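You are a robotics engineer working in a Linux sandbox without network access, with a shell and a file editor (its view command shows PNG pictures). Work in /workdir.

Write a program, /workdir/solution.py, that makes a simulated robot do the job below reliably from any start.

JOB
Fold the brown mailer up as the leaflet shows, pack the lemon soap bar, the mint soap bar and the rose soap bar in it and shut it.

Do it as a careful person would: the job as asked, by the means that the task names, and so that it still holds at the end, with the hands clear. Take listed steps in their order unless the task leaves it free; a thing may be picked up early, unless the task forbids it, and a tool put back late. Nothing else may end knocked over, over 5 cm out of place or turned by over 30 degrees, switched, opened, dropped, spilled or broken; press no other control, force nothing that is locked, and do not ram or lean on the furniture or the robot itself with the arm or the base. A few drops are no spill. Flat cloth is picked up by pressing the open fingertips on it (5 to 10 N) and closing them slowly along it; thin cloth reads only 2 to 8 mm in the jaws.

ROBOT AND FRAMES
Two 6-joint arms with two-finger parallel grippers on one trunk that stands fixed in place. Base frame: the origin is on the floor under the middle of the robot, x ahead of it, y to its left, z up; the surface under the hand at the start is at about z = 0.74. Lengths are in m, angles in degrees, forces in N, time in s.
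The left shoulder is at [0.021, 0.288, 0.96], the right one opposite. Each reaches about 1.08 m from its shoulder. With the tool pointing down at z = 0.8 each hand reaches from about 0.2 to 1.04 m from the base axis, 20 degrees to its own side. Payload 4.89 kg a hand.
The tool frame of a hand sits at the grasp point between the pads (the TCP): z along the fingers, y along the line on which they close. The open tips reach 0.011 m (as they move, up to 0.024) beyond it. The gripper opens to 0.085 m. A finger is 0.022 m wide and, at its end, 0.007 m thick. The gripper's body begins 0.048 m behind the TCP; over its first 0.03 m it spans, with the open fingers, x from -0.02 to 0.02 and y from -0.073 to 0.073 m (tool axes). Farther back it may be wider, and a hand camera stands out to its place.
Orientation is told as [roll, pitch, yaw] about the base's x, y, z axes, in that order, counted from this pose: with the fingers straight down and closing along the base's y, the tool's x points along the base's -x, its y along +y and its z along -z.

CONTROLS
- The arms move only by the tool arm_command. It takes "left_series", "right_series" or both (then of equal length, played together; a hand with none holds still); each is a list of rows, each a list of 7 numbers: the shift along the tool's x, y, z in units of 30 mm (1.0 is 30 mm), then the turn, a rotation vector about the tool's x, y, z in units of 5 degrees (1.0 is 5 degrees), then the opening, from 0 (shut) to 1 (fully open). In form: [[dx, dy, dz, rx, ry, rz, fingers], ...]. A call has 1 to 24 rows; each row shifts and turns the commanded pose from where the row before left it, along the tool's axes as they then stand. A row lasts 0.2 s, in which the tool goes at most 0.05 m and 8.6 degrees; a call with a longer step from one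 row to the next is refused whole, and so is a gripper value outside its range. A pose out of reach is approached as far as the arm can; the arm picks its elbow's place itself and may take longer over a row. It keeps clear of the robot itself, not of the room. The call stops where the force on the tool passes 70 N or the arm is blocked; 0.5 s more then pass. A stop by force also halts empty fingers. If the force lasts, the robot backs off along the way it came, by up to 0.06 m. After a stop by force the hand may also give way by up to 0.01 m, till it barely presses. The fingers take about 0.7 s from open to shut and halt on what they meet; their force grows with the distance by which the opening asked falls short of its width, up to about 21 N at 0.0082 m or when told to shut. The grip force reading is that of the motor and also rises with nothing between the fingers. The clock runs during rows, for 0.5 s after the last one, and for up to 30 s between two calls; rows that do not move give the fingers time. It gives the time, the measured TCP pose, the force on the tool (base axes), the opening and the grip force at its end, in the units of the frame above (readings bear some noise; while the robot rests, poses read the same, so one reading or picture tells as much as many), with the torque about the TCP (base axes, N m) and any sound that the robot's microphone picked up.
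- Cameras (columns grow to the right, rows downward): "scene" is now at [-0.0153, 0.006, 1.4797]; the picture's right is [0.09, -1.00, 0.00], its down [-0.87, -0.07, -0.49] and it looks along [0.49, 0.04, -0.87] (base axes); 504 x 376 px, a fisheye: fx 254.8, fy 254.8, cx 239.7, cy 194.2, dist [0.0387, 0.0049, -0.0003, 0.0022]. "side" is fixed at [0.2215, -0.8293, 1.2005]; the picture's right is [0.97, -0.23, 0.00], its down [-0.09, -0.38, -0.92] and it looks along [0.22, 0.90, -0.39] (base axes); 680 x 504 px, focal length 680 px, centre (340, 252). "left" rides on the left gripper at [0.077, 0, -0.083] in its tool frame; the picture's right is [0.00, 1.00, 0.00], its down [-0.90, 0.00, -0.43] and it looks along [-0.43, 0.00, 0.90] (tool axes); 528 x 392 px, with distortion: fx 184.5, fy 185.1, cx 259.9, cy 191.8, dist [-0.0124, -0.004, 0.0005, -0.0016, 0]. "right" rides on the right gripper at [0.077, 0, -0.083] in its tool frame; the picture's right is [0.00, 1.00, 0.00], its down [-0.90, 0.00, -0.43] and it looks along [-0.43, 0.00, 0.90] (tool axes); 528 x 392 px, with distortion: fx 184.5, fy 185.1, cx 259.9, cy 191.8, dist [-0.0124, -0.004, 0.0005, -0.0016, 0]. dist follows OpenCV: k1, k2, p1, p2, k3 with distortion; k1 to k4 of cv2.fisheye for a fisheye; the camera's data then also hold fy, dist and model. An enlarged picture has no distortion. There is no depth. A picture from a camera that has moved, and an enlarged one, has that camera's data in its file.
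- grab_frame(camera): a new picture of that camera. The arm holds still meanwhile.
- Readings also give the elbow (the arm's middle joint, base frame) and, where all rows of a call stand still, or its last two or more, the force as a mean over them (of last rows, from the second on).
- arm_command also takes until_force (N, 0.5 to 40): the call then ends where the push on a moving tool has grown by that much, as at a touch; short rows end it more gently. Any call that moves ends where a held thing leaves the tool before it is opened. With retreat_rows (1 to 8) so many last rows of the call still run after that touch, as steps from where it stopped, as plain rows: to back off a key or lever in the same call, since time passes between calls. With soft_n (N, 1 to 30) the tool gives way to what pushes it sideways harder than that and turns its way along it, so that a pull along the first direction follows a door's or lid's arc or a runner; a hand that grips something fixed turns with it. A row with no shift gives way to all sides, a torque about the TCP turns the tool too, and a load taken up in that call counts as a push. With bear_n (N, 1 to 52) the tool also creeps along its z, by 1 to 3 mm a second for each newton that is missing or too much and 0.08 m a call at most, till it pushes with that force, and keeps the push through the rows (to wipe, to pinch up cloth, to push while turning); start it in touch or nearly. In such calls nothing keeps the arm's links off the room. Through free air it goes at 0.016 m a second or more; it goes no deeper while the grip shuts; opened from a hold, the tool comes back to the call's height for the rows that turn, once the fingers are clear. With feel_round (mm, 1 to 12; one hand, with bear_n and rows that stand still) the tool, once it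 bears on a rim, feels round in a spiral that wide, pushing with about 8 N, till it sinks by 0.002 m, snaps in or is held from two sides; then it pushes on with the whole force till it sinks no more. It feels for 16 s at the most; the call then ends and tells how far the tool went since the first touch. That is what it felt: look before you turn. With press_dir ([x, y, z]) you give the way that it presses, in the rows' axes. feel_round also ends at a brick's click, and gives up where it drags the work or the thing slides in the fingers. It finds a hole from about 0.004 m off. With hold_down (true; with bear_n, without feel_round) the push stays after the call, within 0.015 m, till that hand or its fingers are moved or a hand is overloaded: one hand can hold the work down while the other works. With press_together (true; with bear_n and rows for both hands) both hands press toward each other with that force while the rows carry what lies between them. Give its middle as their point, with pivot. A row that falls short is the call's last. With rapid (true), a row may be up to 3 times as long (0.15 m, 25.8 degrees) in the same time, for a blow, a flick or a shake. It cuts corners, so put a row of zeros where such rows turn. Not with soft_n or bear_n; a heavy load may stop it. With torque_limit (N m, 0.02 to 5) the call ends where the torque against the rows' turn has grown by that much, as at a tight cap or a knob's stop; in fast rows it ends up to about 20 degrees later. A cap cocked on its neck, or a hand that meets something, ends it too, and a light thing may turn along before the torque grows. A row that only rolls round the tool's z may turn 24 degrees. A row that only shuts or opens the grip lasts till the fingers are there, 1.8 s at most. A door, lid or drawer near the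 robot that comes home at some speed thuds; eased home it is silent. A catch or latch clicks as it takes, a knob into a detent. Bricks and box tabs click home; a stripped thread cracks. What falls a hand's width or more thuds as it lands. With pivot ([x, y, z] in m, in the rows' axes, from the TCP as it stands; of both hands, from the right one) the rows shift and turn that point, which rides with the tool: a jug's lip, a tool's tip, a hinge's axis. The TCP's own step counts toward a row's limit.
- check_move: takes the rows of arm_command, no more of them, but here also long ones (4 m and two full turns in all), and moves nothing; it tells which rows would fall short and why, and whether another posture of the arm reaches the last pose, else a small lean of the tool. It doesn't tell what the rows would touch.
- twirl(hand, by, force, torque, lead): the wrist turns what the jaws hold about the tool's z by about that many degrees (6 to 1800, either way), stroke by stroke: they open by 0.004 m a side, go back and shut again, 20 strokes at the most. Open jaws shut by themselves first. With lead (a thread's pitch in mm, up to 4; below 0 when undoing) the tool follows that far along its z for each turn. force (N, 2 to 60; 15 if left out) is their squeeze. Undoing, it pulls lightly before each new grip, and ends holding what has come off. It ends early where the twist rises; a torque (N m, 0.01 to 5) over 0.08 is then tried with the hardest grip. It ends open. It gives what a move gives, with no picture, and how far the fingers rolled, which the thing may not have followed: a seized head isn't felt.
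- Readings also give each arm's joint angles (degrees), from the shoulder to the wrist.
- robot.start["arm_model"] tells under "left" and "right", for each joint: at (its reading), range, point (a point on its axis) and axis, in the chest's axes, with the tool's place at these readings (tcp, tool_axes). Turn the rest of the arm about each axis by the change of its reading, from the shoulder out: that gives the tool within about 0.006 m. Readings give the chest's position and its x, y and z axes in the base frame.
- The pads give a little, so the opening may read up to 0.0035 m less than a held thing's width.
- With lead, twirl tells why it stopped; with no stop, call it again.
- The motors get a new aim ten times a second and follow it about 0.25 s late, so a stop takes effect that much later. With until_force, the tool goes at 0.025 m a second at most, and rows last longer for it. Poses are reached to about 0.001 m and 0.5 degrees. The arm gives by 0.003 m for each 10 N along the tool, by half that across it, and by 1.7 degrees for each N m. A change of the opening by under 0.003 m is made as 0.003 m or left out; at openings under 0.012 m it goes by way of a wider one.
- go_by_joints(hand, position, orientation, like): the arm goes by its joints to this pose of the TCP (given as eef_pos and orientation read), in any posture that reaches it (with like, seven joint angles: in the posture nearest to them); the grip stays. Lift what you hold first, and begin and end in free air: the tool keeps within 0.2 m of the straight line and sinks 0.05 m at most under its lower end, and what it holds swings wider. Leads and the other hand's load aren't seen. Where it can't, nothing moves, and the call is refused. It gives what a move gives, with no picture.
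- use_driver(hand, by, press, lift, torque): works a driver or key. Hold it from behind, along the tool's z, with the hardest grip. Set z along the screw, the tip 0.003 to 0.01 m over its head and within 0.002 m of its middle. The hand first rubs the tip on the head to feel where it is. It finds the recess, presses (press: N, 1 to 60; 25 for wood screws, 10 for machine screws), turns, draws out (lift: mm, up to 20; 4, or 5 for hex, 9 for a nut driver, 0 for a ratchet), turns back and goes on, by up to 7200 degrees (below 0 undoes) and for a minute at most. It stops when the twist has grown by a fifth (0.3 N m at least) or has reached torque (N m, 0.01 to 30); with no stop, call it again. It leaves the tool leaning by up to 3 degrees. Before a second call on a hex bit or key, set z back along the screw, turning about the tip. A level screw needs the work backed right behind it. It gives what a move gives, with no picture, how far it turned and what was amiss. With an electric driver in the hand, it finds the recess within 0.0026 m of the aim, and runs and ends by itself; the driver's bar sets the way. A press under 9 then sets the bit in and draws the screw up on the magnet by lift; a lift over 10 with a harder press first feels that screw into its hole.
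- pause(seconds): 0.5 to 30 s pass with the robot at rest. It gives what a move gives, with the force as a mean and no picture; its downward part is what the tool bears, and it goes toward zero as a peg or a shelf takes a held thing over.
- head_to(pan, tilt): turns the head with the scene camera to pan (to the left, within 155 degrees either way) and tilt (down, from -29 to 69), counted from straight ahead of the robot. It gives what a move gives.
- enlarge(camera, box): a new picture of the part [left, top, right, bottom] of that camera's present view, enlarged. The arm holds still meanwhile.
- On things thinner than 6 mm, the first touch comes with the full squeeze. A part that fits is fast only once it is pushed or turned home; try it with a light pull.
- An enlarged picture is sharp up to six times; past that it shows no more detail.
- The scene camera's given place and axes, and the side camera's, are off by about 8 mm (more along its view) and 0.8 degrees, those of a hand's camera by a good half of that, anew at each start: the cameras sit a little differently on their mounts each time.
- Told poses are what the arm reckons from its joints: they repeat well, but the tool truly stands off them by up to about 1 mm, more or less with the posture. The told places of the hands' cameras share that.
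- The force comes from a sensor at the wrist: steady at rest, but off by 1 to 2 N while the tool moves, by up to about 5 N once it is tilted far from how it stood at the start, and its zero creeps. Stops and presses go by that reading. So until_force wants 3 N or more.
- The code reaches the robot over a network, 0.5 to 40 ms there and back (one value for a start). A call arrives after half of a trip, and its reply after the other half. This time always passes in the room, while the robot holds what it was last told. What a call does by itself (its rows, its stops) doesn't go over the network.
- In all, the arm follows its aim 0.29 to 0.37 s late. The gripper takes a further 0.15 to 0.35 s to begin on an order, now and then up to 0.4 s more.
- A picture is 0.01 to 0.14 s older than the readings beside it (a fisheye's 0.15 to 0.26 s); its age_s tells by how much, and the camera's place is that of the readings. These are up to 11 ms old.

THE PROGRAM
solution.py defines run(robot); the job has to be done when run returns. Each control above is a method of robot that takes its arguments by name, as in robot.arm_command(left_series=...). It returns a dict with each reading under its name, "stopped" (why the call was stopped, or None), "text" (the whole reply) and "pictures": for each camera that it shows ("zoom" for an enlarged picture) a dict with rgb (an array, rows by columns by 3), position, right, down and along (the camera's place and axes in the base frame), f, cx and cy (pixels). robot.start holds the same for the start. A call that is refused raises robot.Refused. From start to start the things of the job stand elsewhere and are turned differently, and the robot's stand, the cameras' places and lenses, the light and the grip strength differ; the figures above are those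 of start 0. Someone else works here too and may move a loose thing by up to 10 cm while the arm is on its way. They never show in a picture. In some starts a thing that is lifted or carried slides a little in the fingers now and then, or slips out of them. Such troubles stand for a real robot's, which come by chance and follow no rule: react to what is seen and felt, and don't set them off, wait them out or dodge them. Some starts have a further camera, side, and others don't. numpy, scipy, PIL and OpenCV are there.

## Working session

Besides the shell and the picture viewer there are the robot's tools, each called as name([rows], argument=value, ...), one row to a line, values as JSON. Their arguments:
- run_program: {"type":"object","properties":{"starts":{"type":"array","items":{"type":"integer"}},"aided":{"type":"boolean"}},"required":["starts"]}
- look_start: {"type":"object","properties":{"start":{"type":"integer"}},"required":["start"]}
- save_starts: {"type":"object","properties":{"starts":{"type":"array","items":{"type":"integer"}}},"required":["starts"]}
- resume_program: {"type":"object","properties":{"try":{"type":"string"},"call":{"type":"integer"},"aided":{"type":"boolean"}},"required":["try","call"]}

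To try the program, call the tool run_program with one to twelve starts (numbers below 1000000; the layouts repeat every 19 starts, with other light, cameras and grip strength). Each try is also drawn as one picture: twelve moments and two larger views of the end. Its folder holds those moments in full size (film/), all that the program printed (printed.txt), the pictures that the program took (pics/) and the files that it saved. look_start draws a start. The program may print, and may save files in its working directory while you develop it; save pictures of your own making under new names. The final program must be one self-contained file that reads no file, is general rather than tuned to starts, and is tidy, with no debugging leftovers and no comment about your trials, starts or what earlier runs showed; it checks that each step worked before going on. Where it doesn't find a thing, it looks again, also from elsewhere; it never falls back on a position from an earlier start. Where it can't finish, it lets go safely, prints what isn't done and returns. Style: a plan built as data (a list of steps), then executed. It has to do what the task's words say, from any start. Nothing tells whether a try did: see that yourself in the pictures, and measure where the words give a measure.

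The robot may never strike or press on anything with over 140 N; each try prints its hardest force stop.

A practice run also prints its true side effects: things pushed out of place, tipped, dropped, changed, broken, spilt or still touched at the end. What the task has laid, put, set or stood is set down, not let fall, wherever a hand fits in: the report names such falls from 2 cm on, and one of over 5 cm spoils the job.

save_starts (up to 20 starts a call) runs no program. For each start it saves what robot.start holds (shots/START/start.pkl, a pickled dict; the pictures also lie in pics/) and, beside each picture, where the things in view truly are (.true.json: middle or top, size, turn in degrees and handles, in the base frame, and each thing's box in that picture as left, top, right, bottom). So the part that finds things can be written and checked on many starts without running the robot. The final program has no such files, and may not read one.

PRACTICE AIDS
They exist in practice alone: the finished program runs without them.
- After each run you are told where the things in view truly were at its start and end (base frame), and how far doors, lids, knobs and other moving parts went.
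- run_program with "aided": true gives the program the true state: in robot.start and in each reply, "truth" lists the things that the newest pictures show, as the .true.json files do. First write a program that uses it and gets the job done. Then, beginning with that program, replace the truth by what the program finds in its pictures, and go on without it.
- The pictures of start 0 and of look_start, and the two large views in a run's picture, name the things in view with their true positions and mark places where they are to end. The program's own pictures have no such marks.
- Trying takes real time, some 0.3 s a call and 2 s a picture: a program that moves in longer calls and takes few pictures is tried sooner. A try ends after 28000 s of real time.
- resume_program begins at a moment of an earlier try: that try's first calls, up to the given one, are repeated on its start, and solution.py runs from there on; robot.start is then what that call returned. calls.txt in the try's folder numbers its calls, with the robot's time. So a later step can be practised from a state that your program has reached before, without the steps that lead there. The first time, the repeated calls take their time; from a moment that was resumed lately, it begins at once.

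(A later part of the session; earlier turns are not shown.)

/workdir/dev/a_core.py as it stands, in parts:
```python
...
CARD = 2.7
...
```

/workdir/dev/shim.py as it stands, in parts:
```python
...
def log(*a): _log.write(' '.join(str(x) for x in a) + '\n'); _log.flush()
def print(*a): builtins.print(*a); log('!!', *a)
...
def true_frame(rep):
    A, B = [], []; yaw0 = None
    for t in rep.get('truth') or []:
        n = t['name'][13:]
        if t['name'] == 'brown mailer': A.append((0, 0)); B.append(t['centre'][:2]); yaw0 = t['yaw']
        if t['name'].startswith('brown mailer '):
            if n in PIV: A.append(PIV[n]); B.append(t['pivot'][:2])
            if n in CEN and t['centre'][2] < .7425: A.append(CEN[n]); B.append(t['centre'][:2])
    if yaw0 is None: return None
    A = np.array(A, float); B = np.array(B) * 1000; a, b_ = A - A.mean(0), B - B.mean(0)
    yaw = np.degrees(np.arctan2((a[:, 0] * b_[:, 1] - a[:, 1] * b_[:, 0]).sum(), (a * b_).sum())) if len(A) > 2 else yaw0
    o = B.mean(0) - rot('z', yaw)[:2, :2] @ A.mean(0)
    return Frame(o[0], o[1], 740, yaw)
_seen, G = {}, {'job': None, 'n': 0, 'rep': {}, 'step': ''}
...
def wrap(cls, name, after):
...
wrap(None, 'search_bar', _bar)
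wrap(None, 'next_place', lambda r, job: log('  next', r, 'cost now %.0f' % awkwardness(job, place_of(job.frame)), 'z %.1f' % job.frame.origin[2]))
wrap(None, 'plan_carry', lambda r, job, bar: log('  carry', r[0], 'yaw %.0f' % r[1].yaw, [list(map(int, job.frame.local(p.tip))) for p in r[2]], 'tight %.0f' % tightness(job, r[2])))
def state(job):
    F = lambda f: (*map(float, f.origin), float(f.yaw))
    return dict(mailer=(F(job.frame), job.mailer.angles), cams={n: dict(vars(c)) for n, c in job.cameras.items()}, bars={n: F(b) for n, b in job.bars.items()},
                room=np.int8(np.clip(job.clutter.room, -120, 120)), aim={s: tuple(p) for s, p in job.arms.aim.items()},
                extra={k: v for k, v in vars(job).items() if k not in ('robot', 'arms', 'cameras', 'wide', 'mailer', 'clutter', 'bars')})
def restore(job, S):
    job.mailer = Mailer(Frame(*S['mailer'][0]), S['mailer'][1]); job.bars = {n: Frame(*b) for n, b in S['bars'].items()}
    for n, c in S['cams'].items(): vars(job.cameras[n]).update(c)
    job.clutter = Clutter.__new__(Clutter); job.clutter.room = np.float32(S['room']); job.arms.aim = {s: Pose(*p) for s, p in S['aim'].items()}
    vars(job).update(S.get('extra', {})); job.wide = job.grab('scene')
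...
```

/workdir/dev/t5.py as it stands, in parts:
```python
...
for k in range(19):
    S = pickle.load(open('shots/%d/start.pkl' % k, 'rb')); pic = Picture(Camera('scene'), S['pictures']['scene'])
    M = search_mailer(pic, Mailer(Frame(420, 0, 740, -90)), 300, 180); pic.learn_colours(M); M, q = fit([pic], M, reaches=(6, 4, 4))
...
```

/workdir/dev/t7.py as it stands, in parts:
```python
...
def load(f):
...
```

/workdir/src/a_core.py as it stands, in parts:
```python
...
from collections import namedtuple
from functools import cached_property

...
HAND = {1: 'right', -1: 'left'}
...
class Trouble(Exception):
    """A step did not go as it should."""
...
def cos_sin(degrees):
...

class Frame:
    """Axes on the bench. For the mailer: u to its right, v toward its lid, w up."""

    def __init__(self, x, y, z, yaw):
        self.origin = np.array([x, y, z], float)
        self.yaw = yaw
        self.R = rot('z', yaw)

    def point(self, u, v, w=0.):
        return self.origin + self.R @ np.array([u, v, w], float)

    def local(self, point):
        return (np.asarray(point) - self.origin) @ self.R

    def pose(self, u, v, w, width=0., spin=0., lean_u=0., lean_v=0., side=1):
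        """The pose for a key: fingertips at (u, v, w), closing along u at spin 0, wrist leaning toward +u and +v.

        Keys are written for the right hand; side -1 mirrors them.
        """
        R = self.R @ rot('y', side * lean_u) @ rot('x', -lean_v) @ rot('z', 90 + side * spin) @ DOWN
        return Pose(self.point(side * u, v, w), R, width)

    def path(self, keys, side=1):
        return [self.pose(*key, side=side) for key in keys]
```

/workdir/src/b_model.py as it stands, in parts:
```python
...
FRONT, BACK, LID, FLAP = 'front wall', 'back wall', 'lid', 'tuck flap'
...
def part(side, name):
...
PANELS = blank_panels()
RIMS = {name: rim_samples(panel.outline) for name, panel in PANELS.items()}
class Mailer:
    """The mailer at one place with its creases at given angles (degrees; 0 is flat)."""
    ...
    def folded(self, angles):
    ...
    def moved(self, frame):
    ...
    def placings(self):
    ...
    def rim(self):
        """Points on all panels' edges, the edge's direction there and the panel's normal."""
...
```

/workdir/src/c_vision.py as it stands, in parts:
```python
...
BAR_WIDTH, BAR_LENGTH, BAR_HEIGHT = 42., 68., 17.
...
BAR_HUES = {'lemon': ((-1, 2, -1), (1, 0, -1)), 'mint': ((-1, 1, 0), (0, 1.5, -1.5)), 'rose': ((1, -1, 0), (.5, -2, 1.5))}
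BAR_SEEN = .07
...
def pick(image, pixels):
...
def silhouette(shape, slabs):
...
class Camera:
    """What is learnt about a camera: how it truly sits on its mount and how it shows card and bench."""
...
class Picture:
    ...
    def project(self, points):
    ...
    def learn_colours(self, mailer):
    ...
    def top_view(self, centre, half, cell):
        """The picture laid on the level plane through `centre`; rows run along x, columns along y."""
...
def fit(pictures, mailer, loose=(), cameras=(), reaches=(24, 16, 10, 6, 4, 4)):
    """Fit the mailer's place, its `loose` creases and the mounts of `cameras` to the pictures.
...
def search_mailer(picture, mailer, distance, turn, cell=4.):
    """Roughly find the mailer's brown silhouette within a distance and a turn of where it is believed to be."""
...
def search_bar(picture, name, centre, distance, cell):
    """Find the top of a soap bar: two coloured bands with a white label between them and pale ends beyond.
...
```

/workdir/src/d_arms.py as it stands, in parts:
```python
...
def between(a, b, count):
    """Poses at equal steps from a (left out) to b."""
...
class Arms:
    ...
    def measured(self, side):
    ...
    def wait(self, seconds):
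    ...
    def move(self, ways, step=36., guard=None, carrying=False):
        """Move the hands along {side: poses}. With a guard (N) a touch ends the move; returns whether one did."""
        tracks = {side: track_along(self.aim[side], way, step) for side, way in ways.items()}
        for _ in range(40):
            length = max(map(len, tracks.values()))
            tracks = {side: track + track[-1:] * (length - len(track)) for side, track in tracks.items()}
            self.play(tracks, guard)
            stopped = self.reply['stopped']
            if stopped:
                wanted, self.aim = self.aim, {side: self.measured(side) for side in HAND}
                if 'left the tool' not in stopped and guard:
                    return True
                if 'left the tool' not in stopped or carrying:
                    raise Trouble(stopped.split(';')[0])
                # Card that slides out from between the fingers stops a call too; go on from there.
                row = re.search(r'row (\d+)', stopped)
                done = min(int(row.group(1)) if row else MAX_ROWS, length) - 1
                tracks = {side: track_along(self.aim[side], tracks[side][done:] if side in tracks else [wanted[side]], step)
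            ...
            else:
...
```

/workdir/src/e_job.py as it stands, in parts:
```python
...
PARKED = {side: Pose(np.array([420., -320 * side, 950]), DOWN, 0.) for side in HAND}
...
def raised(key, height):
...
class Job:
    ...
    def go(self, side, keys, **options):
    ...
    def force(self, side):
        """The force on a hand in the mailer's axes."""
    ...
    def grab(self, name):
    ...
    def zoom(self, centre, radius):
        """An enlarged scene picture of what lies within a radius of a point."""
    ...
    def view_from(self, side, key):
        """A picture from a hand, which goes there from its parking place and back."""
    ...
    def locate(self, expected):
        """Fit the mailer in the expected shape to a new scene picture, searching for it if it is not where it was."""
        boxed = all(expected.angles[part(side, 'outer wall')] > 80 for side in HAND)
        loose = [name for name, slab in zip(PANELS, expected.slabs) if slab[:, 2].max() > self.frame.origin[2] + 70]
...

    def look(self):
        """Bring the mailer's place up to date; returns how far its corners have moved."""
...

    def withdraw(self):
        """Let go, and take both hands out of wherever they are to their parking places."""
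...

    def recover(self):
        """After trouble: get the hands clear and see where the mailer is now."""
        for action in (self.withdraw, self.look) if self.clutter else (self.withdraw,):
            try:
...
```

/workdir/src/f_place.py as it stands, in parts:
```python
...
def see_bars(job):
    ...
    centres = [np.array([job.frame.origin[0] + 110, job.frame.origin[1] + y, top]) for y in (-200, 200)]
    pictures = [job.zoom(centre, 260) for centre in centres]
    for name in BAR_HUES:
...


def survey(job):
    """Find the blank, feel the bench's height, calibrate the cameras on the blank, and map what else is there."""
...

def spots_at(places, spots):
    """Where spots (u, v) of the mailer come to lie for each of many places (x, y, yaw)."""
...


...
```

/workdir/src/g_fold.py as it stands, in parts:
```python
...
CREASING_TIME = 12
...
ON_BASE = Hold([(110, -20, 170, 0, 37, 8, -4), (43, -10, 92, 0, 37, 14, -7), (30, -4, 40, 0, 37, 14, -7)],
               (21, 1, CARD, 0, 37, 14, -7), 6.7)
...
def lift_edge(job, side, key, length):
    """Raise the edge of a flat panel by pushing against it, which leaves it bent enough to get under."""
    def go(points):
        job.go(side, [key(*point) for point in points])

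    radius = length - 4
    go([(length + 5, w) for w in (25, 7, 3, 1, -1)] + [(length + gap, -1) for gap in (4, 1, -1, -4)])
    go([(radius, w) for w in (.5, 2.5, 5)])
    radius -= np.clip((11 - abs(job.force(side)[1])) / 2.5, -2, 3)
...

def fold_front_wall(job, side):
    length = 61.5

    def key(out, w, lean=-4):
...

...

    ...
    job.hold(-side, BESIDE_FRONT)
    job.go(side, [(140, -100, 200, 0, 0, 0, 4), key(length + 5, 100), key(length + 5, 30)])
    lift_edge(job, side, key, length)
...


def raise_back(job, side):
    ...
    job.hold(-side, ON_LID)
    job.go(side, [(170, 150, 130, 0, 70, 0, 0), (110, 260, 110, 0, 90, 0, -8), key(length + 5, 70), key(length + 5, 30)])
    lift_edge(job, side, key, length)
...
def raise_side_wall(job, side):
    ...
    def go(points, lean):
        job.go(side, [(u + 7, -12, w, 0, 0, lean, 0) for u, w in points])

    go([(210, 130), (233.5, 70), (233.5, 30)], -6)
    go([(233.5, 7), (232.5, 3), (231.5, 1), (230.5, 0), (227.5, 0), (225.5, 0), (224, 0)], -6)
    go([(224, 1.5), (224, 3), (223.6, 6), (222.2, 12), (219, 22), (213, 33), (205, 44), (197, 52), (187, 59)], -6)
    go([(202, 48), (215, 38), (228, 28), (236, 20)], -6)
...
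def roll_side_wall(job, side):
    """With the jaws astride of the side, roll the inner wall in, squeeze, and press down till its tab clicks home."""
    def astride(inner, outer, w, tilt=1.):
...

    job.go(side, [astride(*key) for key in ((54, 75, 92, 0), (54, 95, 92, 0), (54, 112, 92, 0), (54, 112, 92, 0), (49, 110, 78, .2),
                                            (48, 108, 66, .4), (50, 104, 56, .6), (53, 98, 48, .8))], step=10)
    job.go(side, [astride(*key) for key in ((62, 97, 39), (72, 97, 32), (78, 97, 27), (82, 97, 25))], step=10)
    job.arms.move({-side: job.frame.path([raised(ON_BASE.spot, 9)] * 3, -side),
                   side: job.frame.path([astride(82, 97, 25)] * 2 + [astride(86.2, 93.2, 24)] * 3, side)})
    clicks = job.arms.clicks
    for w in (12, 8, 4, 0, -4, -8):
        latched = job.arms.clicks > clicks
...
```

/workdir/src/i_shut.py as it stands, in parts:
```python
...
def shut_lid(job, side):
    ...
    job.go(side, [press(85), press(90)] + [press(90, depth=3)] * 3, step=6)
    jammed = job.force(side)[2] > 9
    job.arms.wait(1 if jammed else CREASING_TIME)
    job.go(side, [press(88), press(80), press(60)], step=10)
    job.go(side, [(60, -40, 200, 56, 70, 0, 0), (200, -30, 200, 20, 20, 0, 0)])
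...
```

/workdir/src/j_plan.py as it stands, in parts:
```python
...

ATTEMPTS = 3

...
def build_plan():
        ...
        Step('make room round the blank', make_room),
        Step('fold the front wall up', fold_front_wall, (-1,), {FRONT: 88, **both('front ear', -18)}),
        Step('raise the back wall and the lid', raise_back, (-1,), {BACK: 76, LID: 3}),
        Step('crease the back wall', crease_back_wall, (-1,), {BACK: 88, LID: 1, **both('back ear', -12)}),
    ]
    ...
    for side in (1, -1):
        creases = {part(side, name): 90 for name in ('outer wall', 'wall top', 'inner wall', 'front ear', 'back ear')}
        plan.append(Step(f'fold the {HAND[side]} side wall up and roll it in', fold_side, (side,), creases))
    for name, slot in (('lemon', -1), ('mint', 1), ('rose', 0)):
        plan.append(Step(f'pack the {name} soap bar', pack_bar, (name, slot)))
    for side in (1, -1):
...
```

View /workdir/pics/r.png

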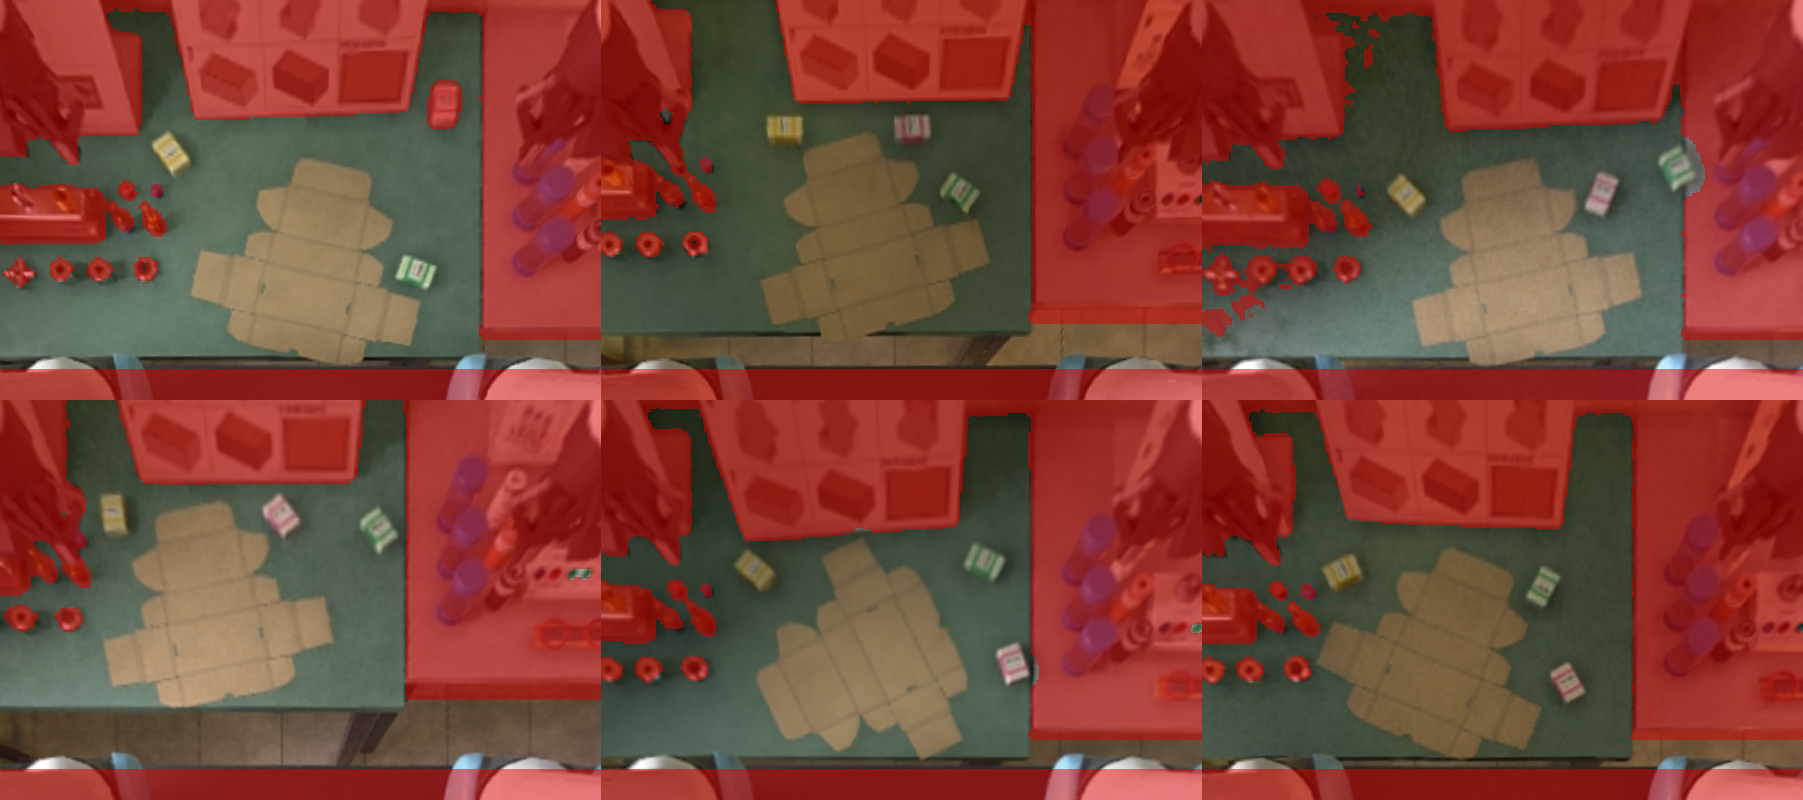

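```bash
cd /workdir && cp -r src src_057 && python3 - <<'E'
import re
def sub(f, a, b, n=1):
    s = open(f).read(); assert s.count(a) >= 1, (f, a); open(f, 'w').write(s.replace(a, b) if n == 0 else s.replace(a, b, n))

# arms
sub('src/d_arms.py', """                if 'left the tool' not in stopped and guard:
                    return True
""", """                if 'left the tool' not in stopped and guard:
                    # A stop also takes the push off a hand that holds the card down.
                    for side in HAND.keys() - ways.keys():
                        if np.linalg.norm(wanted[side].tip - self.aim[side].tip) > 3:
                            self.move({side: [wanted[side]]}, step=4)
                    return True
""")
sub('src/a_core.py', """class Frame:""", """def backed(pose, distance):
    return pose._replace(tip=pose.tip - distance * pose.R[:, 2])


def at_height(pose, z):
    return pose._replace(tip=np.append(pose.tip[:2], z))


class Frame:""")

# job
s = open('src/e_job.py').read()
a, b = s.index('    def withdraw(self):'), s.index('    def recover(self):')
s = s[:a] + '''    def feel_level(self, side, key):
        """Touch the flat card at a key; returns how much higher than believed this hand finds it there."""
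        self.go(side, [raised(key, 30), raised(key, 7)])
        touched = self.go(side, [raised(key, -6)], step=2, guard=4)
        level = self.frame.local(self.arms.measured(side).tip)[2] - key[2]
        if not touched or abs(level) > 4:
            raise Trouble('the flat card is not felt where it should be')
        self.go(side, [raised(key, 12)])
        return level

    def withdraw(self):
        """Let go, and take both hands out of wherever they are to their parking places."""
        bench = self.frame.origin[2]
        for side in HAND:
            if self.arms.reply[HAND[side] + '_grasp_force'] > 8 and self.arms.measured(side).width > BAR_WIDTH - 4:
                self.arms.move({side: [at_height(self.arms.aim[side], bench + 8)]}, step=3, guard=5)
            pose = self.arms.measured(side)
            u, v, w = self.frame.local(pose.tip)
            if w > 240:
                continue
            pose = pose._replace(width=min(pose.width + 20, 85) if pose.width > 1.5 else 0)
            beside = 100 < abs(u) < 160 and abs(v) < 110 and w < 170
            clear = pose._replace(tip=self.frame.point(190 * np.sign(u), v, w + 20)) if beside else backed(pose, 70)
            self.arms.move({side: [pose] * 4 + [backed(pose, 12), clear, at_height(clear, bench + 260)]}, step=12)
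        self.park()

''' + s[b:]
s = s.replace("for action in (self.withdraw, self.look) if self.clutter else (self.withdraw,):", "for action in [self.withdraw] * bool(self.mailer) + [self.look] * bool(self.clutter):")
open('src/e_job.py', 'w').write(s)

# folding
f = 'src/g_fold.py'
sub(f, """    def go(points):
        job.go(side, [key(*point) for point in points])

    radius = length - 4
    go([(length + 5, w) for w in (25, 7, 3, 1, -1)] + [(length + gap, -1) for gap in (4, 1, -1, -4)])
""", """    def go(points):
        job.go(side, [key(out, w + level) for out, w in points])

    level, radius = job.feel_level(side, key(length - 12, CARD)), length - 4
    go([(length + 6, w) for w in (12, 6, 2, 0, -.6)] + [(length + gap, -.6) for gap in (5, 3, 1, -1, -4)])
""")
sub(f, """def fold_front_wall(job, side):
    length = 61.5
""", """def fold_front_wall(job):
    length, side = 61.5, 1 if job.frame.point(0, -130)[1] > 0 else -1
""")
sub(f, "key(length + 5, 100), key(length + 5, 30)])", "key(length - 12, 100)])")
sub(f, "key(length + 5, 70), key(length + 5, 30)])", "key(length - 12, 70)])")
sub(f, """        job.go(side, [(u + 7, -12, w, 0, 0, lean, 0) for u, w in points])

    go([(210, 130), (233.5, 70), (233.5, 30)], -6)
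    go([(233.5, 7), (232.5, 3), (231.5, 1), (230.5, 0), (227.5, 0), (225.5, 0), (224, 0)], -6)
""", """        job.go(side, [(u + 7, -12, w + level, 0, 0, lean, 0) for u, w in points])

    job.go(side, [(217, -12, 130, 0, 0, -6, 0)])
    level = job.feel_level(side, (217, -12, CARD + .7, 0, 0, -6, 0))
    go([(233.5, 12), (233.5, 6), (233.5, 2.5), (233, .7), (232, .1), (230.5, .1), (227.5, .1), (225.5, .1), (224, .1)], -6)
""")
sub(f, """    job.go(side, [astride(*key) for key in ((54, 75, 92, 0), (54, 95, 92, 0), (54, 112, 92, 0), (54, 112, 92, 0), (49, 110, 78, .2),
                                            (48, 108, 66, .4), (50, 104, 56, .6), (53, 98, 48, .8))], step=10)
    job.go(side, [astride(*key) for key in ((62, 97, 39), (72, 97, 32), (78, 97, 27), (82, 97, 25))], step=10)
    job.arms.move({-side: job.frame.path([raised(ON_BASE.spot, 9)] * 3, -side),
                   side: job.frame.path([astride(82, 97, 25)] * 2 + [astride(86.2, 93.2, 24)] * 3, side)})
""", """    job.go(side, [astride(*key) for key in ((54, 75, 92, 0), (54, 95, 92, 0), (54, 112, 92, 0), (54, 112, 92, 0), (49, 110, 78, .2),
                                            (48, 108, 66, .4), (50, 104, 56, .6), (53, 98, 48, .8))], step=10)
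    job.go(side, [astride(62, 97, 39), astride(70, 97, 33)], step=10)
    # The box must be free to line itself up between the jaws.
    job.go(-side, [raised(ON_BASE.spot, 7)])
    job.go(side, [astride(75, 97, 29), astride(78, 97, 27)] + [astride(82, 97, 25)] * 2 + [astride(86.2, 93.2, 24)] * 3)
""")
sub('src/j_plan.py', "fold_front_wall, (-1,),", "fold_front_wall, (),")
sub('src/j_plan.py', "ATTEMPTS = 3", "ATTEMPTS = 4")
sub('src/i_shut.py', """    jammed = job.force(side)[2] > 9
    job.arms.wait(1 if jammed else CREASING_TIME)
""", """    job.arms.wait(1 if job.force(side)[2] > 9 else CREASING_TIME)
""")
E
git -C /workdir status 2>/dev/null | head -2
cat > src/f_survey.py <<'E'


# ---------------------------------------------------------------- finding the things

CALIBRATION_VIEWS = [(90, -50, 150, 0, -60), (-60, -20, 150, 0, 0), (40, 40, 150, 0, 60)]
PLATFORM_EDGE = 172
BLANK_MIDDLE = np.array([0., 50.])
BAR_BLOCK = np.array([(-BAR_WIDTH / 2, -BAR_LENGTH / 2, -BAR_HEIGHT), (BAR_WIDTH / 2, BAR_LENGTH / 2, 0)])


def grid_of(*axes):
    return np.stack(np.meshgrid(*axes), -1).reshape(-1, len(axes))


class Clutter:
    """How far each spot of the bench is from anything that stands on it, other than the blank and the bars."""

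    CENTRE, HALF, CELL = np.array([450., 0.]), 600, 4

    def __init__(self, picture, blank, bars):
        view, grid = picture.top_view(np.append(self.CENTRE, blank.frame.origin[2]), self.HALF, self.CELL)
        red, green, blue = np.moveaxis(cv2.GaussianBlur(view, (0, 0), 1) / picture.camera.bench, -1, 0)
        card = picture.camera.card / picture.camera.bench
        bench = (red < (card[0] / card[1]) ** .25 * green) & (blue < 1.25 * green)
        things = [*blank.slabs, *[bar.origin + grid_of(*BAR_BLOCK.T) @ bar.R.T for bar in bars.values()]]
        covered = cv2.dilate(silhouette(picture.shape, [picture.project(thing) for thing in things]), np.ones((7, 7)))
        free = bench | (pick(np.float32(covered), picture.project(grid)) > .5)
        x = grid[:, :1, 0]
        self.front_edge = x[(bench & (x > PLATFORM_EDGE + 20)).sum(1) > 60].min()
        free = (free | (x < self.front_edge + 20)) & (x > PLATFORM_EDGE)
        free = cv2.medianBlur(np.uint8(free), 3)
        inside, outside = (cv2.distanceTransform(mask, cv2.DIST_L2, 5) for mask in (free, 1 - free))
        self.room = (inside - outside) * self.CELL

    def distance(self, points):
        cells = np.clip(np.rint((points[..., :2] - self.CENTRE + self.HALF) / self.CELL), 0, len(self.room) - 1).astype(int)
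        return self.room[cells[..., 0], cells[..., 1]]


def see_bars(job):
    """Note where the scene camera shows the bars lying on the bench."""
    centres = [np.array([520, job.frame.origin[1] + y, job.frame.origin[2] + BAR_HEIGHT]) for y in (-210, 210)]
    pictures = [job.zoom(centre, 290) for centre in centres]
    for name in BAR_HUES:
        strength, bar = max((search_bar(picture, name, centre, 270, 2.) for picture, centre in zip(pictures, centres)),
                            key=lambda found: found[0])
        if strength > BAR_SEEN:
            job.bars[name] = bar


E
python3 - <<'E'
s = open('/workdir/src/f_place.py').read()
a, b = s.index('def survey(job):'), s.index('def spots_at')
open('/workdir/src/f_survey.py', 'a').write(s[a:b].rstrip() + '\n')
E
rm src/f_place.py src/h_pack.py
cat > src/f_t_bars.py <<'E'


# ---------------------------------------------------------------- handling the bars

GRIP_HEIGHT, SAFE_HEIGHT = 8, 260
SQUEEZED, LOOSE, OPEN = -8, 5, 22
ARM_BASES = {side: np.array([60., -420 * side]) for side in HAND}
WRIST_LENGTH, LEAST_REACH = 262, 295

# What the jaws span and how the hand leans. Only the packing grasp fits into the mailer with its lid standing.
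Grasp = namedtuple('Grasp', 'span lean')
PACKING_GRASP = Grasp(BAR_WIDTH, -10)
OTHER_GRASPS = [Grasp(span, lean) for span in (BAR_WIDTH, BAR_LENGTH) for lean in (-35, 0, 35)]

# `start` is the frame of the grasp on the bench, `stops` are the frames and heights that the bar then passes.
Carry = namedtuple('Carry', 'side grasp start stops')

# The hand as balls: x, y, height over the fingertips, radius, and how far y follows the opening.
HAND_BALLS = np.array([(0, y * sign, height, radius, follows * sign) for sign in (-1, 1)
                       for y, height, radius, follows in ((3, 12, 11, .5), (12, 50, 17, .5), (43, 90, 20, .1))]
                      + [(0, 0, 120, 42, 0), (0, 0, 190, 45, 0), (76, 0, 122, 34, 0), (-34, 0, 122, 30, 0)], float)


def shortfall(distances, wanted):
    """The squares of what the distances lack, summed over the last axis."""
    return (np.maximum(0, wanted - distances) ** 2).sum(-1)


def block_distance(points, R, shift, corners):
    local = (points - shift) @ R
    return np.linalg.norm(np.maximum(0, np.maximum(corners.min(0) - local, local - corners.max(0))), axis=-1)


def grip_pose(grasp, frame, w=GRIP_HEIGHT, gap=SQUEEZED):
    return frame.pose(0, 0, w, min(grasp.span + gap, 85), lean_v=grasp.lean)


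def approach(grasp, frame):
    """High over a bar, hovering over it, and with the open jaws round it."""
    around = grip_pose(grasp, frame, gap=OPEN)
    return [at_height(backed(around, 72), frame.origin[2] + SAFE_HEIGHT), backed(around, 72), around]


def way_of(carry):
    return [grip_pose(carry.grasp, frame, w) for frame, w in carry.stops]


def tightness(job, carry):
    """How close the hand comes to the mailer, the other bars, the clutter and its own arm's base."""
    way = approach(carry.grasp, carry.start) + way_of(carry)
    poses = [pose for a, b in zip(way, way[1:]) for pose in between(a, b, 6)]
    x, y, height, radii, follows = HAND_BALLS.T
    balls = np.array([pose.tip + np.c_[x, y + follows * pose.width, -height] @ pose.R.T for pose in poses])
    blocks = [(*job.mailer.placings[name], RIMS[name][0]) for name in PANELS] + [(bar.R, bar.origin, BAR_BLOCK) for bar in job.bars.values()]
    gaps = np.min([block_distance(balls, *block) for block in blocks], axis=0) - radii
    low = np.where(balls[..., 2] - radii < job.frame.origin[2] + 100, .3, .03)
    wrists = np.array([backed(pose, WRIST_LENGTH).tip[:2] for pose in poses])
    return (shortfall(gaps, 16).sum() + (low * np.maximum(0, 8 + radii - job.clutter.distance(balls)) ** 2).sum()
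            + shortfall(np.linalg.norm(wrists - ARM_BASES[carry.side], axis=1), LEAST_REACH))


def best_carry(job, bar, routes, grasps):
    """Of all ways to take a bar, and all `routes` from there, the one with the most room and the least height."""
    side, best = 1 if job.frame.local(bar.origin)[0] > 0 else -1, (np.inf, None)
    for grasp in grasps:
        for yaw in (bar.yaw + 90 * (grasp.span == BAR_LENGTH)) % 180 - np.array([0, 180, 360]):
            start = Frame(*bar.origin[:2], job.frame.origin[2], yaw)
            for stops in routes(side, grasp, start) if abs(yaw + 90) < 150 else []:
                carry = Carry(side, grasp, start, stops)
                cost = 1500 * (grasp != PACKING_GRASP) + 3 * stops[0][1] + .5 * abs(yaw + 90) + .2 * sum(
                    np.linalg.norm(a.origin - b.origin) + abs(a.yaw - b.yaw) for (a, _), (b, _) in zip(stops, stops[1:]))
                if cost < best[0]:
                    best = min(best, (cost + tightness(job, carry), carry), key=lambda plan: plan[0])
    return best[1]


def bar_in(picture, name, centre, distance):
    strength, bar = search_bar(picture, name, centre, distance, 1. if distance < 130 else 2.)
    return bar if strength > BAR_SEEN else None


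def find_bar(job, name):
    """Look for a bar with the scene camera, and then from the hands, all over the bench."""
    job.park()
    see_bars(job)
    for side, u, v in [(side, u, v) for u, v in ((0, 190), (190, 190), (240, 20), (0, 0)) for side in HAND]:
        if name not in job.bars:
            picture = job.view_from(side, (u, v - 30, SAFE_HEIGHT, 0, 0, 0, 0))
            bar = bar_in(picture, name, job.frame.point(side * u, v, BAR_HEIGHT), 200)
            job.bars.update({name: bar} if bar else {})
    if name not in job.bars:
        raise Trouble(f'the {name} bar is not in sight')


def hover_over(job, name, routes, grasps):
    """Bring a hand over a bar, following it if it has been moved; returns the plan for carrying it."""
    for _ in range(4):
        if name not in job.bars:
            find_bar(job, name)
        believed = job.bars.pop(name)
        first = best_carry(job, believed, routes, grasps)
        high, hovering, _ = approach(first.grasp, first.start)
        job.arms.move({first.side: [at_height(job.arms.aim[first.side], high.tip[2]), high, hovering]})
        bar = bar_in(job.grab(HAND[first.side]), name, believed.origin, 110)
        if bar and np.linalg.norm(bar.origin - believed.origin) < 15:
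            carry = best_carry(job, bar, routes, [first.grasp])
            if carry.side == first.side and abs(carry.start.yaw - first.start.yaw) < 20:
                return carry
        job.bars.update({name: bar} if bar else {})
        job.arms.move({first.side: [high, at_height(PARKED[first.side], high.tip[2])]})
    raise Trouble(f'the {name} bar is not where it was seen')


def take_bar(job, name, routes, grasps=(PACKING_GRASP, *OTHER_GRASPS)):
    """Grip a bar and carry it along the best of the routes."""
    carry = hover_over(job, name, routes, grasps)
    side, around = carry.side, grip_pose(carry.grasp, carry.start, gap=OPEN)
    job.arms.move({side: [backed(around, 45)]})
    if job.arms.move({side: [around]}, guard=6):
        raise Trouble(f'the fingers do not get round the {name} bar')
    job.arms.move({side: [grip_pose(carry.grasp, carry.start, gap=gap) for gap in (13, 2) + (SQUEEZED,) * 4]})
    if abs(job.arms.measured(side).width - carry.grasp.span) > 4:
        raise Trouble(f'the {name} bar is not between the fingers')
    job.arms.move({side: way_of(carry)}, carrying=True)
    return carry


def set_down(job, name, carry):
    """Lay the bar in the hand on the bench at the end of its route."""
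    side, grasp, (frame, _) = carry.side, carry.grasp, carry.stops[-1]
    job.arms.move({side: [grip_pose(grasp, frame, 25)]}, carrying=True)
    job.arms.move({side: [grip_pose(grasp, frame, GRIP_HEIGHT - 2)]}, step=3, guard=5, carrying=True)
    high, hovering, around = approach(grasp, frame)
    job.arms.move({side: [job.arms.aim[side]._replace(width=around.width)] * 4 + [hovering, high]})
    job.bars[name] = Frame(*frame.point(0, 0, BAR_HEIGHT), frame.yaw + 90 * (grasp.span == BAR_LENGTH))
E
cat > src/f_u_room.py <<'E'


# ---------------------------------------------------------------- making room to work
# A place of the blank is (x, y, yaw).

def both_sides(spots):
    return np.vstack([spots, np.array(spots) * [-1, 1]])


# In the mailer's frame: where the right wrist comes nearest to its arm's base; the room that the hands need beside
# the blank, low down (fingers) and higher up (knuckles and camera); and where a fingertip can press to drag it.
WRIST_SPOTS = np.array([(378, 50), (393, 102), (280, -12), (188, -74), (90, -135), (-20, -179)])
FINGER_SPOTS = both_sides([(245, -12), (255, -12), (165, 80), (175, 40), (10, 290), (135, -110)])
BODY_SPOTS = both_sides([(280, -12), (305, -12), (280, 38), (10, 305)])
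FRONT_SPOTS = both_sides([(35, -125)])
DRAG_SPOTS = both_sides([(195, 0), (125, 0), (112, -83), (45, -83), (105, 170), (45, 235)])
BLANK_SPOTS = np.vstack([spots for _, rim, _ in RIMS.values() for spots in (rim[::3, :2], rim[:, :2].mean(0))])


def place_of(frame):
    return np.array([*frame.origin[:2], (frame.yaw + 270) % 360 - 270])


def spots_at(places, spots):
    """Where spots (u, v) of the mailer come to lie for each of many places."""
    c, s = cos_sin(places[..., 2, None])
    u, v = np.transpose(spots)
    return places[..., None, :2] + np.stack([c * u - s * v, s * u + c * v], -1)


def slide(start, ends, shares):
    """Places on the way from a start to each of the ends; the blank's middle goes straight."""
    places = start + (ends[..., None, :] - start) * shares[:, None]
    first, last = (spots_at(place, [BLANK_MIDDLE])[..., 0, :] for place in (start, ends))
    middles = first + (last - first)[..., None, :] * shares[:, None]
    places[..., :2] += middles - spots_at(places, [BLANK_MIDDLE])[..., 0, :]
    return places


def bar_distance(bar, points):
    return (abs((points - bar.origin[:2]) @ bar.R[:2, :2]) - BAR_BLOCK[1, :2]).max(-1)


def crowding(job, places, needs):
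    """How much the clutter and the bars are in the way of (spots, margin). A bar counts less, as it can be moved."""
    needs = [(spots_at(places, spots), margin) for spots, margin in needs]
    cost = sum(3 * shortfall(job.clutter.distance(points), margin) for points, margin in needs)
    for bar in job.bars.values():
        cost = cost + np.minimum(700, sum(3 * shortfall(bar_distance(bar, points), margin) for points, margin in needs))
    return cost


def awkwardness(job, places):
    """How badly the blank would lie for the work at each place: crowded, at the bench's edge or near an arm's base."""
    cost = crowding(job, places, [(BLANK_SPOTS, 8), (FINGER_SPOTS, 15)])
    cost += .3 * shortfall(job.clutter.distance(spots_at(places, BODY_SPOTS)), 15)
    cost += 10 * shortfall(spots_at(places, FRONT_SPOTS)[..., 0], job.clutter.front_edge + 12)
    for side in HAND:
        cost += 2 * shortfall(np.linalg.norm(spots_at(places, WRIST_SPOTS * [side, 1]) - ARM_BASES[side], axis=-1), LEAST_REACH)
    return cost


def next_place(job, slack):
    """Where to drag the blank next, or None if it lies well enough."""
    now = place_of(job.frame)
    places = grid_of(np.arange(320., 601, 10), np.arange(-150., 151, 10), np.arange(-110., -69, 5))
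    costs = awkwardness(job, places) + .02 * (((places - now) * [1, 1, 3 * (abs(now[2] + 90) < 45)]) ** 2).sum(1)
    if awkwardness(job, now) < costs.min() + slack:
        return None
    goal = places[np.argmin(costs)]
    stages = np.ceil(abs(goal[2] - now[2]) / 36)
    if stages <= 1:
        return goal
    ends = slide(now, goal, np.array([1 / stages])) + grid_of(np.arange(-80., 81, 8), np.arange(-80., 81, 8), [0])
    costs = crowding(job, slide(now, ends, np.linspace(.25, 1, 4)), [(BLANK_SPOTS, 8)]).mean(1)
    return ends[np.argmin(costs + .02 * ((ends - ends.mean(0)) ** 2).sum(1))]


def set_aside(job, name, needed):
    """Move a bar to the nearest spot that is clear of the needed points and leaves room to take it again."""
    spots = job.bars[name].origin[:2] + grid_of(np.arange(-240., 241, 12), np.arange(-240., 241, 12))
    gaps = [np.linalg.norm(spots[:, None] - needed, axis=-1).min(1), job.clutter.distance(spots), spots[:, 0] - job.clutter.front_edge]
    gaps += [bar_distance(bar, spots) for other, bar in job.bars.items() if other != name]
    spot = spots[np.argmin(shortfall(np.transpose(gaps), 60) + .01 * ((spots - spots.mean(0)) ** 2).sum(1))]

    def routes(side, grasp, start):
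        return [[(start, 36), (Frame(*spot, start.origin[2], start.yaw), 36)]]

    set_down(job, name, take_bar(job, name, routes))
    job.park()


def drag(job, places):
    """Slide and turn the flat blank with a fingertip of each hand, on spots far apart and far from the arms' bases."""
    def merit(way):
        reach = np.linalg.norm(way - list(ARM_BASES.values()), axis=-1).min()
        span = way[:, 1] - way[:, 0]
        return min(reach, 440) + 3 * min(np.linalg.norm(span[0]), 270) + 2 * min(span[:, 1].min(), 110)

    def move(stops, **options):
        return job.arms.move({side: [Frame(*way[i, column], height, yaws[i]).pose(0, 0, w, lean_u=4, side=side) for i, w in stops]
                              for column, side in enumerate(HAND)}, **options)

    way = max((spots_at(places, [right, left]) for right in DRAG_SPOTS for left in DRAG_SPOTS), key=merit)
    height, yaws = job.frame.origin[2], places[:, 2] - places[:, 2].mean() - 90
    move([(0, 150), (0, 40)])
    if move([(0, 12)], guard=7):
        raise Trouble('something lies on the blank')
    move([(0, w) for w in (7, 3, 0, -3)])
    move([(i, -3) for i in range(len(places))], step=8)
    move([(-1, 5), (-1, 150)])
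    job.mailer = job.mailer.moved(Frame(*places[-1, :2], height, places[-1, 2]))


def make_room(job):
    """Drag the blank, if need be, to where both hands can work all round it, and move bars out of the way."""
    for turn in range(1, 9):
        now, end = place_of(job.frame), next_place(job, 250 * turn)
        places = slide(now, now if end is None else end, np.linspace(0, 1, 8))
        swept, fingers = spots_at(places[1:], BLANK_SPOTS).reshape(-1, 2), spots_at(places[-1], FINGER_SPOTS)
        in_the_way = [name for name, bar in job.bars.items()
                      if bar_distance(bar, swept).min() < -3 or end is None and bar_distance(bar, fingers).min() < 11]
        if in_the_way:
            set_aside(job, in_the_way[0], np.vstack([swept, fingers]))
        elif end is None:
            return
        else:
            drag(job, places)
            job.park()
        job.look()
        see_bars(job)
    raise Trouble('the blank does not come to lie where there is room')
E
cat > src/h_pack.py <<'E'


# ---------------------------------------------------------------- packing

OVER_WALLS = 86


def routes_to_mailer(job, side, grasp, start):
    """Ways round the standing lid to the mailer's side."""
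    def at(u, v, yaw):
        return Frame(*job.frame.point(side * u, v), yaw)

    u, v, _ = job.frame.local(start.origin)
    square = place_of(job.frame)[2]
    for lane, w, yaw in grid_of([abs(u), 180, 220, 260], [36, OVER_WALLS, SAFE_HEIGHT], [start.yaw, square, square - 80, square + 80]):
        if abs(yaw - start.yaw) < 160:
            stops = [(start, w), (at(lane, v, yaw), w), (at(np.clip(lane, 180, 260), min(v, -25), yaw), w)]
            if grasp == PACKING_GRASP:
                yield stops + [(at(165, -15, square), max(w, OVER_WALLS))]
            else:
                yield stops + [(at(195, -25, yaw), w), (at(195, -25, yaw), 25)]


def pack_bar(job, name, slot):
    """Lay a bar in the left (-1), middle (0) or right (1) third of the mailer."""
    def inside(u, w, width):
        return job.frame.pose(u, 4, w, width, lean_v=PACKING_GRASP.lean)

    job.look()
    routes = partial(routes_to_mailer, job)
    carry = take_bar(job, name, routes)
    if carry.grasp != PACKING_GRASP:
        set_down(job, name, carry)
        carry = take_bar(job, name, routes, [PACKING_GRASP])

    # The hand is too wide to reach the outer places: those bars are set down near the middle and pushed across.
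    side, u, squeezed, loose = carry.side, 26 * slot, BAR_WIDTH + SQUEEZED, BAR_WIDTH + LOOSE
    job.arms.move({side: [inside(u, OVER_WALLS, squeezed)]}, carrying=True)
    job.arms.move({side: [inside(u, 8.5 if slot else 14, squeezed)]}, guard=5, carrying=True)
    w = job.frame.local(job.arms.measured(side).tip)[2]
    if w > 22:
        beside = Frame(*job.frame.point(195 * side, -25), job.frame.yaw)
        job.arms.move({side: [inside(u, 100, squeezed), grip_pose(PACKING_GRASP, beside, 100)]}, carrying=True)
        set_down(job, name, carry._replace(stops=[(beside, 100)]))
        raise Trouble(f'the {name} bar does not go down into the mailer')
    job.arms.move({side: [inside(u, w, loose)] * 4 + [inside(u, 34, loose)]})
    if slot:
        job.arms.move({side: [inside(10 * slot, 34, 25)] + [inside(-10 * slot, 34, 0)] * 2
                       + [inside(u * slot, 12.5, 0) for u in (-10, -2, 6, 14, 19, 22)] + [inside(16 * slot, 14, 0), inside(16 * slot, 40, 0)]})
    job.arms.move({side: [inside(10 * side, 110, 30)]})
    picture = job.grab(HAND[side])
    job.go(side, [(200, -30, 200, 0)])
    bar = bar_in(picture, name, job.frame.point(0, 0, CARD + BAR_HEIGHT), 80)
    if not bar or abs(job.frame.local(bar.origin)[0] - 52 * slot) > 12:
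        raise Trouble(f'the {name} bar does not lie in its place')
E
sed -i 's/from functools import cached_property/from functools import cached_property, partial/' src/a_core.py
mv src/f_survey.py src/f_a_survey.py
python3 - <<'E'
s = open('/workdir/dev/shim.py').read()
s = s.replace("lambda r, job: log('  next'", "lambda r, job, slack: log('  next'").replace("'z %.1f' % job.frame.origin[2]))", "'z %.1f edge %.0f' % (job.frame.origin[2], job.clutter.front_edge)))")
a = s.index("wrap(None, 'plan_carry'"); b = s.index('\n', a)
s = s[:a] + """wrap(None, 'best_carry', lambda r, job, bar, routes, grasps: log('  carry', r.side, tuple(r.grasp), 'yaw %.0f' % r.start.yaw, [[*map(int, job.frame.local(f.origin)[:2]), int(w), int(f.yaw)] for f, w in r.stops], 'tight %.0f' % tightness(job, r), '%.1fs' % G['dt']))
wrap(Job, 'feel_level', lambda r, *a: log('  level %.1f' % r))""" + s[b:]
s = s.replace("room=np.int8(", "edge=job.clutter.front_edge, room=np.int8(").replace("job.clutter.room = np.float32(S['room']);", "job.clutter.room = np.float32(S['room']); job.clutter.front_edge = S.get('edge', 200);")
open('/workdir/dev/shim.py', 'w').write(s)
E
cat > dev/t3.py <<'E'
import pickle, glob, sys, time
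for f in sorted(glob.glob('/workdir/src/[a-h]_*.py')): exec(open(f).read())
from lay import things
from PIL import Image
np.set_printoptions(precision=0, suppress=True, linewidth=200)
class J:
    frame = property(lambda s: s.mailer.frame)
    park = look = lambda s: None
ims = []; see_bars = lambda j: None
def drag(j, places):
    global s
    def merit(way):
        reach = np.linalg.norm(way - list(ARM_BASES.values()), axis=-1).min(); span = way[:, 1] - way[:, 0]
        return min(reach, 440) + 3 * min(np.linalg.norm(span[0]), 270) + 2 * min(span[:, 1].min(), 110)
    way = max((spots_at(places, [r, l]) for r in DRAG_SPOTS for l in DRAG_SPOTS), key=merit)
    e = places[-1]; s += ' -> %s (c%.0f r%.0f dy%.0f) %.0f' % (e, 3 * shortfall(j.clutter.distance(spots_at(places[1:], BLANK_SPOTS)), 4).max(), np.linalg.norm(way - list(ARM_BASES.values()), axis=-1).min(), (way[:, 1] - way[:, 0])[:, 1].min(), awkwardness(j, e)); j.mailer = j.mailer.moved(Frame(*e[:2], 740, e[2]))
    for sl in j.mailer.slabs: cv2.polylines(view, [np.int32((sl[:len(sl) // 2, 1::-1] - [0, 450] + 600) / 2)], True, (255, 255, 255), 1)
def take_bar(j, name, routes): return best_carry(j, j.bars.pop(name), routes, (PACKING_GRASP, *OTHER_GRASPS))
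def set_down(j, name, c):
    global s
    f = c.stops[-1][0]; s += ' [%s %s %s t%.0f]' % (name[:4], f.origin[:2] - c.start.origin[:2], tuple(c.grasp), tightness(j, c))
    j.bars[name] = b = Frame(*f.point(0, 0, BAR_HEIGHT), f.yaw + 90 * (c.grasp.span == BAR_LENGTH))
    cv2.polylines(view, [cv2.convexHull(np.int32(((b.origin + grid_of(*BAR_BLOCK.T) @ b.R.T)[:, 1::-1] - [0, 450] + 600) / 2))], True, (255, 255, 0), 2)
for k in map(int, sys.argv[1:]):
    S = pickle.load(open('shots/%d/start.pkl' % k, 'rb')); pic = Picture(Camera('scene'), S['pictures']['scene']); j = J()
    M = search_mailer(pic, Mailer(Frame(420, 0, 740, -90)), 300, 180); pic.learn_colours(M)
    T = things(k); m = [t for t in T if t['name'] == 'brown mailer'][0]
    j.mailer, q = fit([pic], M, reaches=(6, 4, 4)); off = j.frame.origin[:2] - np.array(m['centre'][:2]) * 1000
    pic.position[:2] -= off; j.mailer = j.mailer.moved(Frame(*(j.frame.origin[:2] - off), 740, j.frame.yaw))
    j.bars = {t['name']: Frame(*(np.array(t['centre'][:2]) * 1000), 757, t['yaw']) for t in T if 'soap bar' in t['name'] and 'goal' not in t['name']}
    j.clutter = Clutter(pic, j.mailer, j.bars)
    view, grid = pic.top_view(np.array([450, 0, 740.]), 600, 2); view = np.uint8(view); free = j.clutter.distance(grid) > 0
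    view[~free] = view[~free] // 2 + np.uint8([90, 0, 0]); t0 = time.time(); s = '%2d e%.0f %s %.0f' % (k, j.clutter.front_edge, place_of(j.frame), awkwardness(j, place_of(j.frame)))
    try: make_room(j)
    except Trouble: s += ' FAIL'
    for sp, c in ((FINGER_SPOTS, (0, 255, 255)), (BODY_SPOTS, (255, 0, 255))):
        for p in spots_at(place_of(j.frame), sp): cv2.circle(view, tuple(np.int32((p[::-1] - [0, 450] + 600) / 2)), 3, c, -1)
    A = {FRONT: 90, BACK: 90}
    for side in HAND: A.update({part(side, n): 90 for n in ('outer wall', 'wall top', 'inner wall', 'front ear', 'back ear')})
    j.mailer = j.mailer.folded(A); s += ' %.0fs |' % (time.time() - t0); t0 = time.time()
    for name in list(j.bars):
        c = take_bar(j, name, partial(routes_to_mailer, j)); s += ' %s:w%d t%.0f%s' % (name[0], c.stops[0][1], tightness(j, c), '' if c.grasp == PACKING_GRASP else str(tuple(c.grasp)))
    print(s, '%.0fs' % (time.time() - t0)); im = view[::-1, ::-1][90:460, 70:530].copy(); cv2.putText(im, str(k), (3, 15), 0, .5, (255, 255, 0), 1); ims.append(cv2.resize(im, None, fx=.8, fy=.8, interpolation=cv2.INTER_AREA))
while len(ims) % 5: ims.append(ims[0] * 0)
Image.fromarray(np.vstack([np.hstack(ims[i:i + 5]) for i in range(0, len(ims), 5)])).save('pics/r.png')
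E
python3 dev/t3.py $(seq 0 18)
```

```text
 0 e194 [353. -44. -95.] 1449 -> [350. -50. -85.] (c0 r444 dy214) 56 2s | l:w36 t252 m:w36 t0(42.0, 35) r:w86 t3 1s
 1 e194 [ 311.  -13. -103.] 34280 [mint [ 24. -24.] (42.0, -10) t15] -> [360.  20. -90.] (c0 r412 dy150) 53 3s | l:w86 t1237 r:w36 t16 m:w36 t323 1s
 2 e194 [354.  -3. -71.] 16186 -> [340. -30. -85.] (c0 r396 dy162) 17 2s | l:w36 t106(68.0, 0) m:w36 t74 r:w36 t16 1s
 3 e274 [ 451. -130.  -89.] 6690 -> [ 450.  -70. -100.] (c0 r518 dy297) 3 2s | l:w36 t0 m:w86 t234(68.0, 35) r:w86 t1243 2s
 4 e246 [363.  50. -75.] 17242 -> [390.  80. -85.] (c0 r453 dy170) 106 2s | l:w86 t7 m:w36 t0 r:w86 t382 0s
 5 e198 [362.  20. -64.] 42495 -> [340.  20. -90.] (c0 r436 dy150) 148 2s | l:w86 t9 m:w36 t631(42.0, -35) r:w36 t0 1s
 6 e198 [309. -52. -78.] 22012 -> [340. -30. -85.] (c0 r415 dy190) 73 2s | l:w36 t22 m:w36 t317(68.0, 35) r:w36 t0(68.0, 0) 2s
 7 e242 [367. -56. -86.] 4980 -> [380.  -0. -90.] (c0 r444 dy132) 3 2s | l:w36 t0 m:w36 t0 r:w36 t0 0s
 8 e210 [ 479.   46. -100.] 160 1s | l:w36 t0(42.0, 35) m:w86 t389 r:w86 t425 1s
 9 e286 [ 486.    8. -115.] 142 1s | l:w36 t0 m:w86 t602 r:w86 t424(68.0, 0) 1s
10 e290 [423. 160. -78.] 2362 -> [430. 150. -85.] (c0 r539 dy170) 399 2s | l:w86 t282 m:w86 t457 r:w36 t0 0s
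11 e242 [ 441.  -25. -116.] 2151 -> [ 420.  -40. -105.] (c0 r492 dy334) 19 2s | l:w36 t142 m:w36 t138 r:w36 t61 0s
12 e238 [383. -44. -75.] 906 -> [400. -10. -75.] (c0 r438 dy266) 15 2s | l:w36 t0 m:w36 t82(68.0, 0) r:w36 t0 1s
13 e198 [410.  16.  27.] 5546 -> [409. -27.  -4.] (c0 r421 dy154) 18477 [mint [-12. -36.] (42.0, -10) t311] -> [401.   9. -34.] (c0 r463 dy244) 90779 -> [348.  38. -65.] (c0 r466 dy236) 59800 -> [340.  40. -95.] (c0 r447 dy127) 389 6s | l:w36 t12 r:w36 t724(68.0, 0) m:w36 t14 1s
14 e242 [379.  20. -67.] 20053 -> [380.  60. -85.] (c0 r442 dy170) 55 2s | l:w86 t930 m:w36 t0 r:w36 t490 0s
15 e194 [302.  54. -85.] 34404 -> [340.  50. -95.] (c0 r453 dy127) 579 2s | l:w86 t32 m:w36 t884 r:w36 t2 0s
16 e242 [382.  53. -71.] 9379 -> [400.  50. -80.] (c0 r466 dy189) 3 2s | l:w86 t39 m:w36 t107(42.0, -35) r:w36 t0 1s
17 e334 [537.  42. -98.] 277 -> [ 520.   40. -100.] (c0 r503 dy384) 0 2s | l:w36 t0 m:w36 t0 r:w36 t0 0s
18 e194 [ 337.  144. -113.] 15164 [mint [ 48. -36.] (42.0, -10) t0] [rose [ 72. -48.] (42.0, -10) t0] -> [ 350.   70. -100.] (c0 r455 dy145) 89 4s | l:w36 t7 m:w36 t9 r:w36 t23 0s
```

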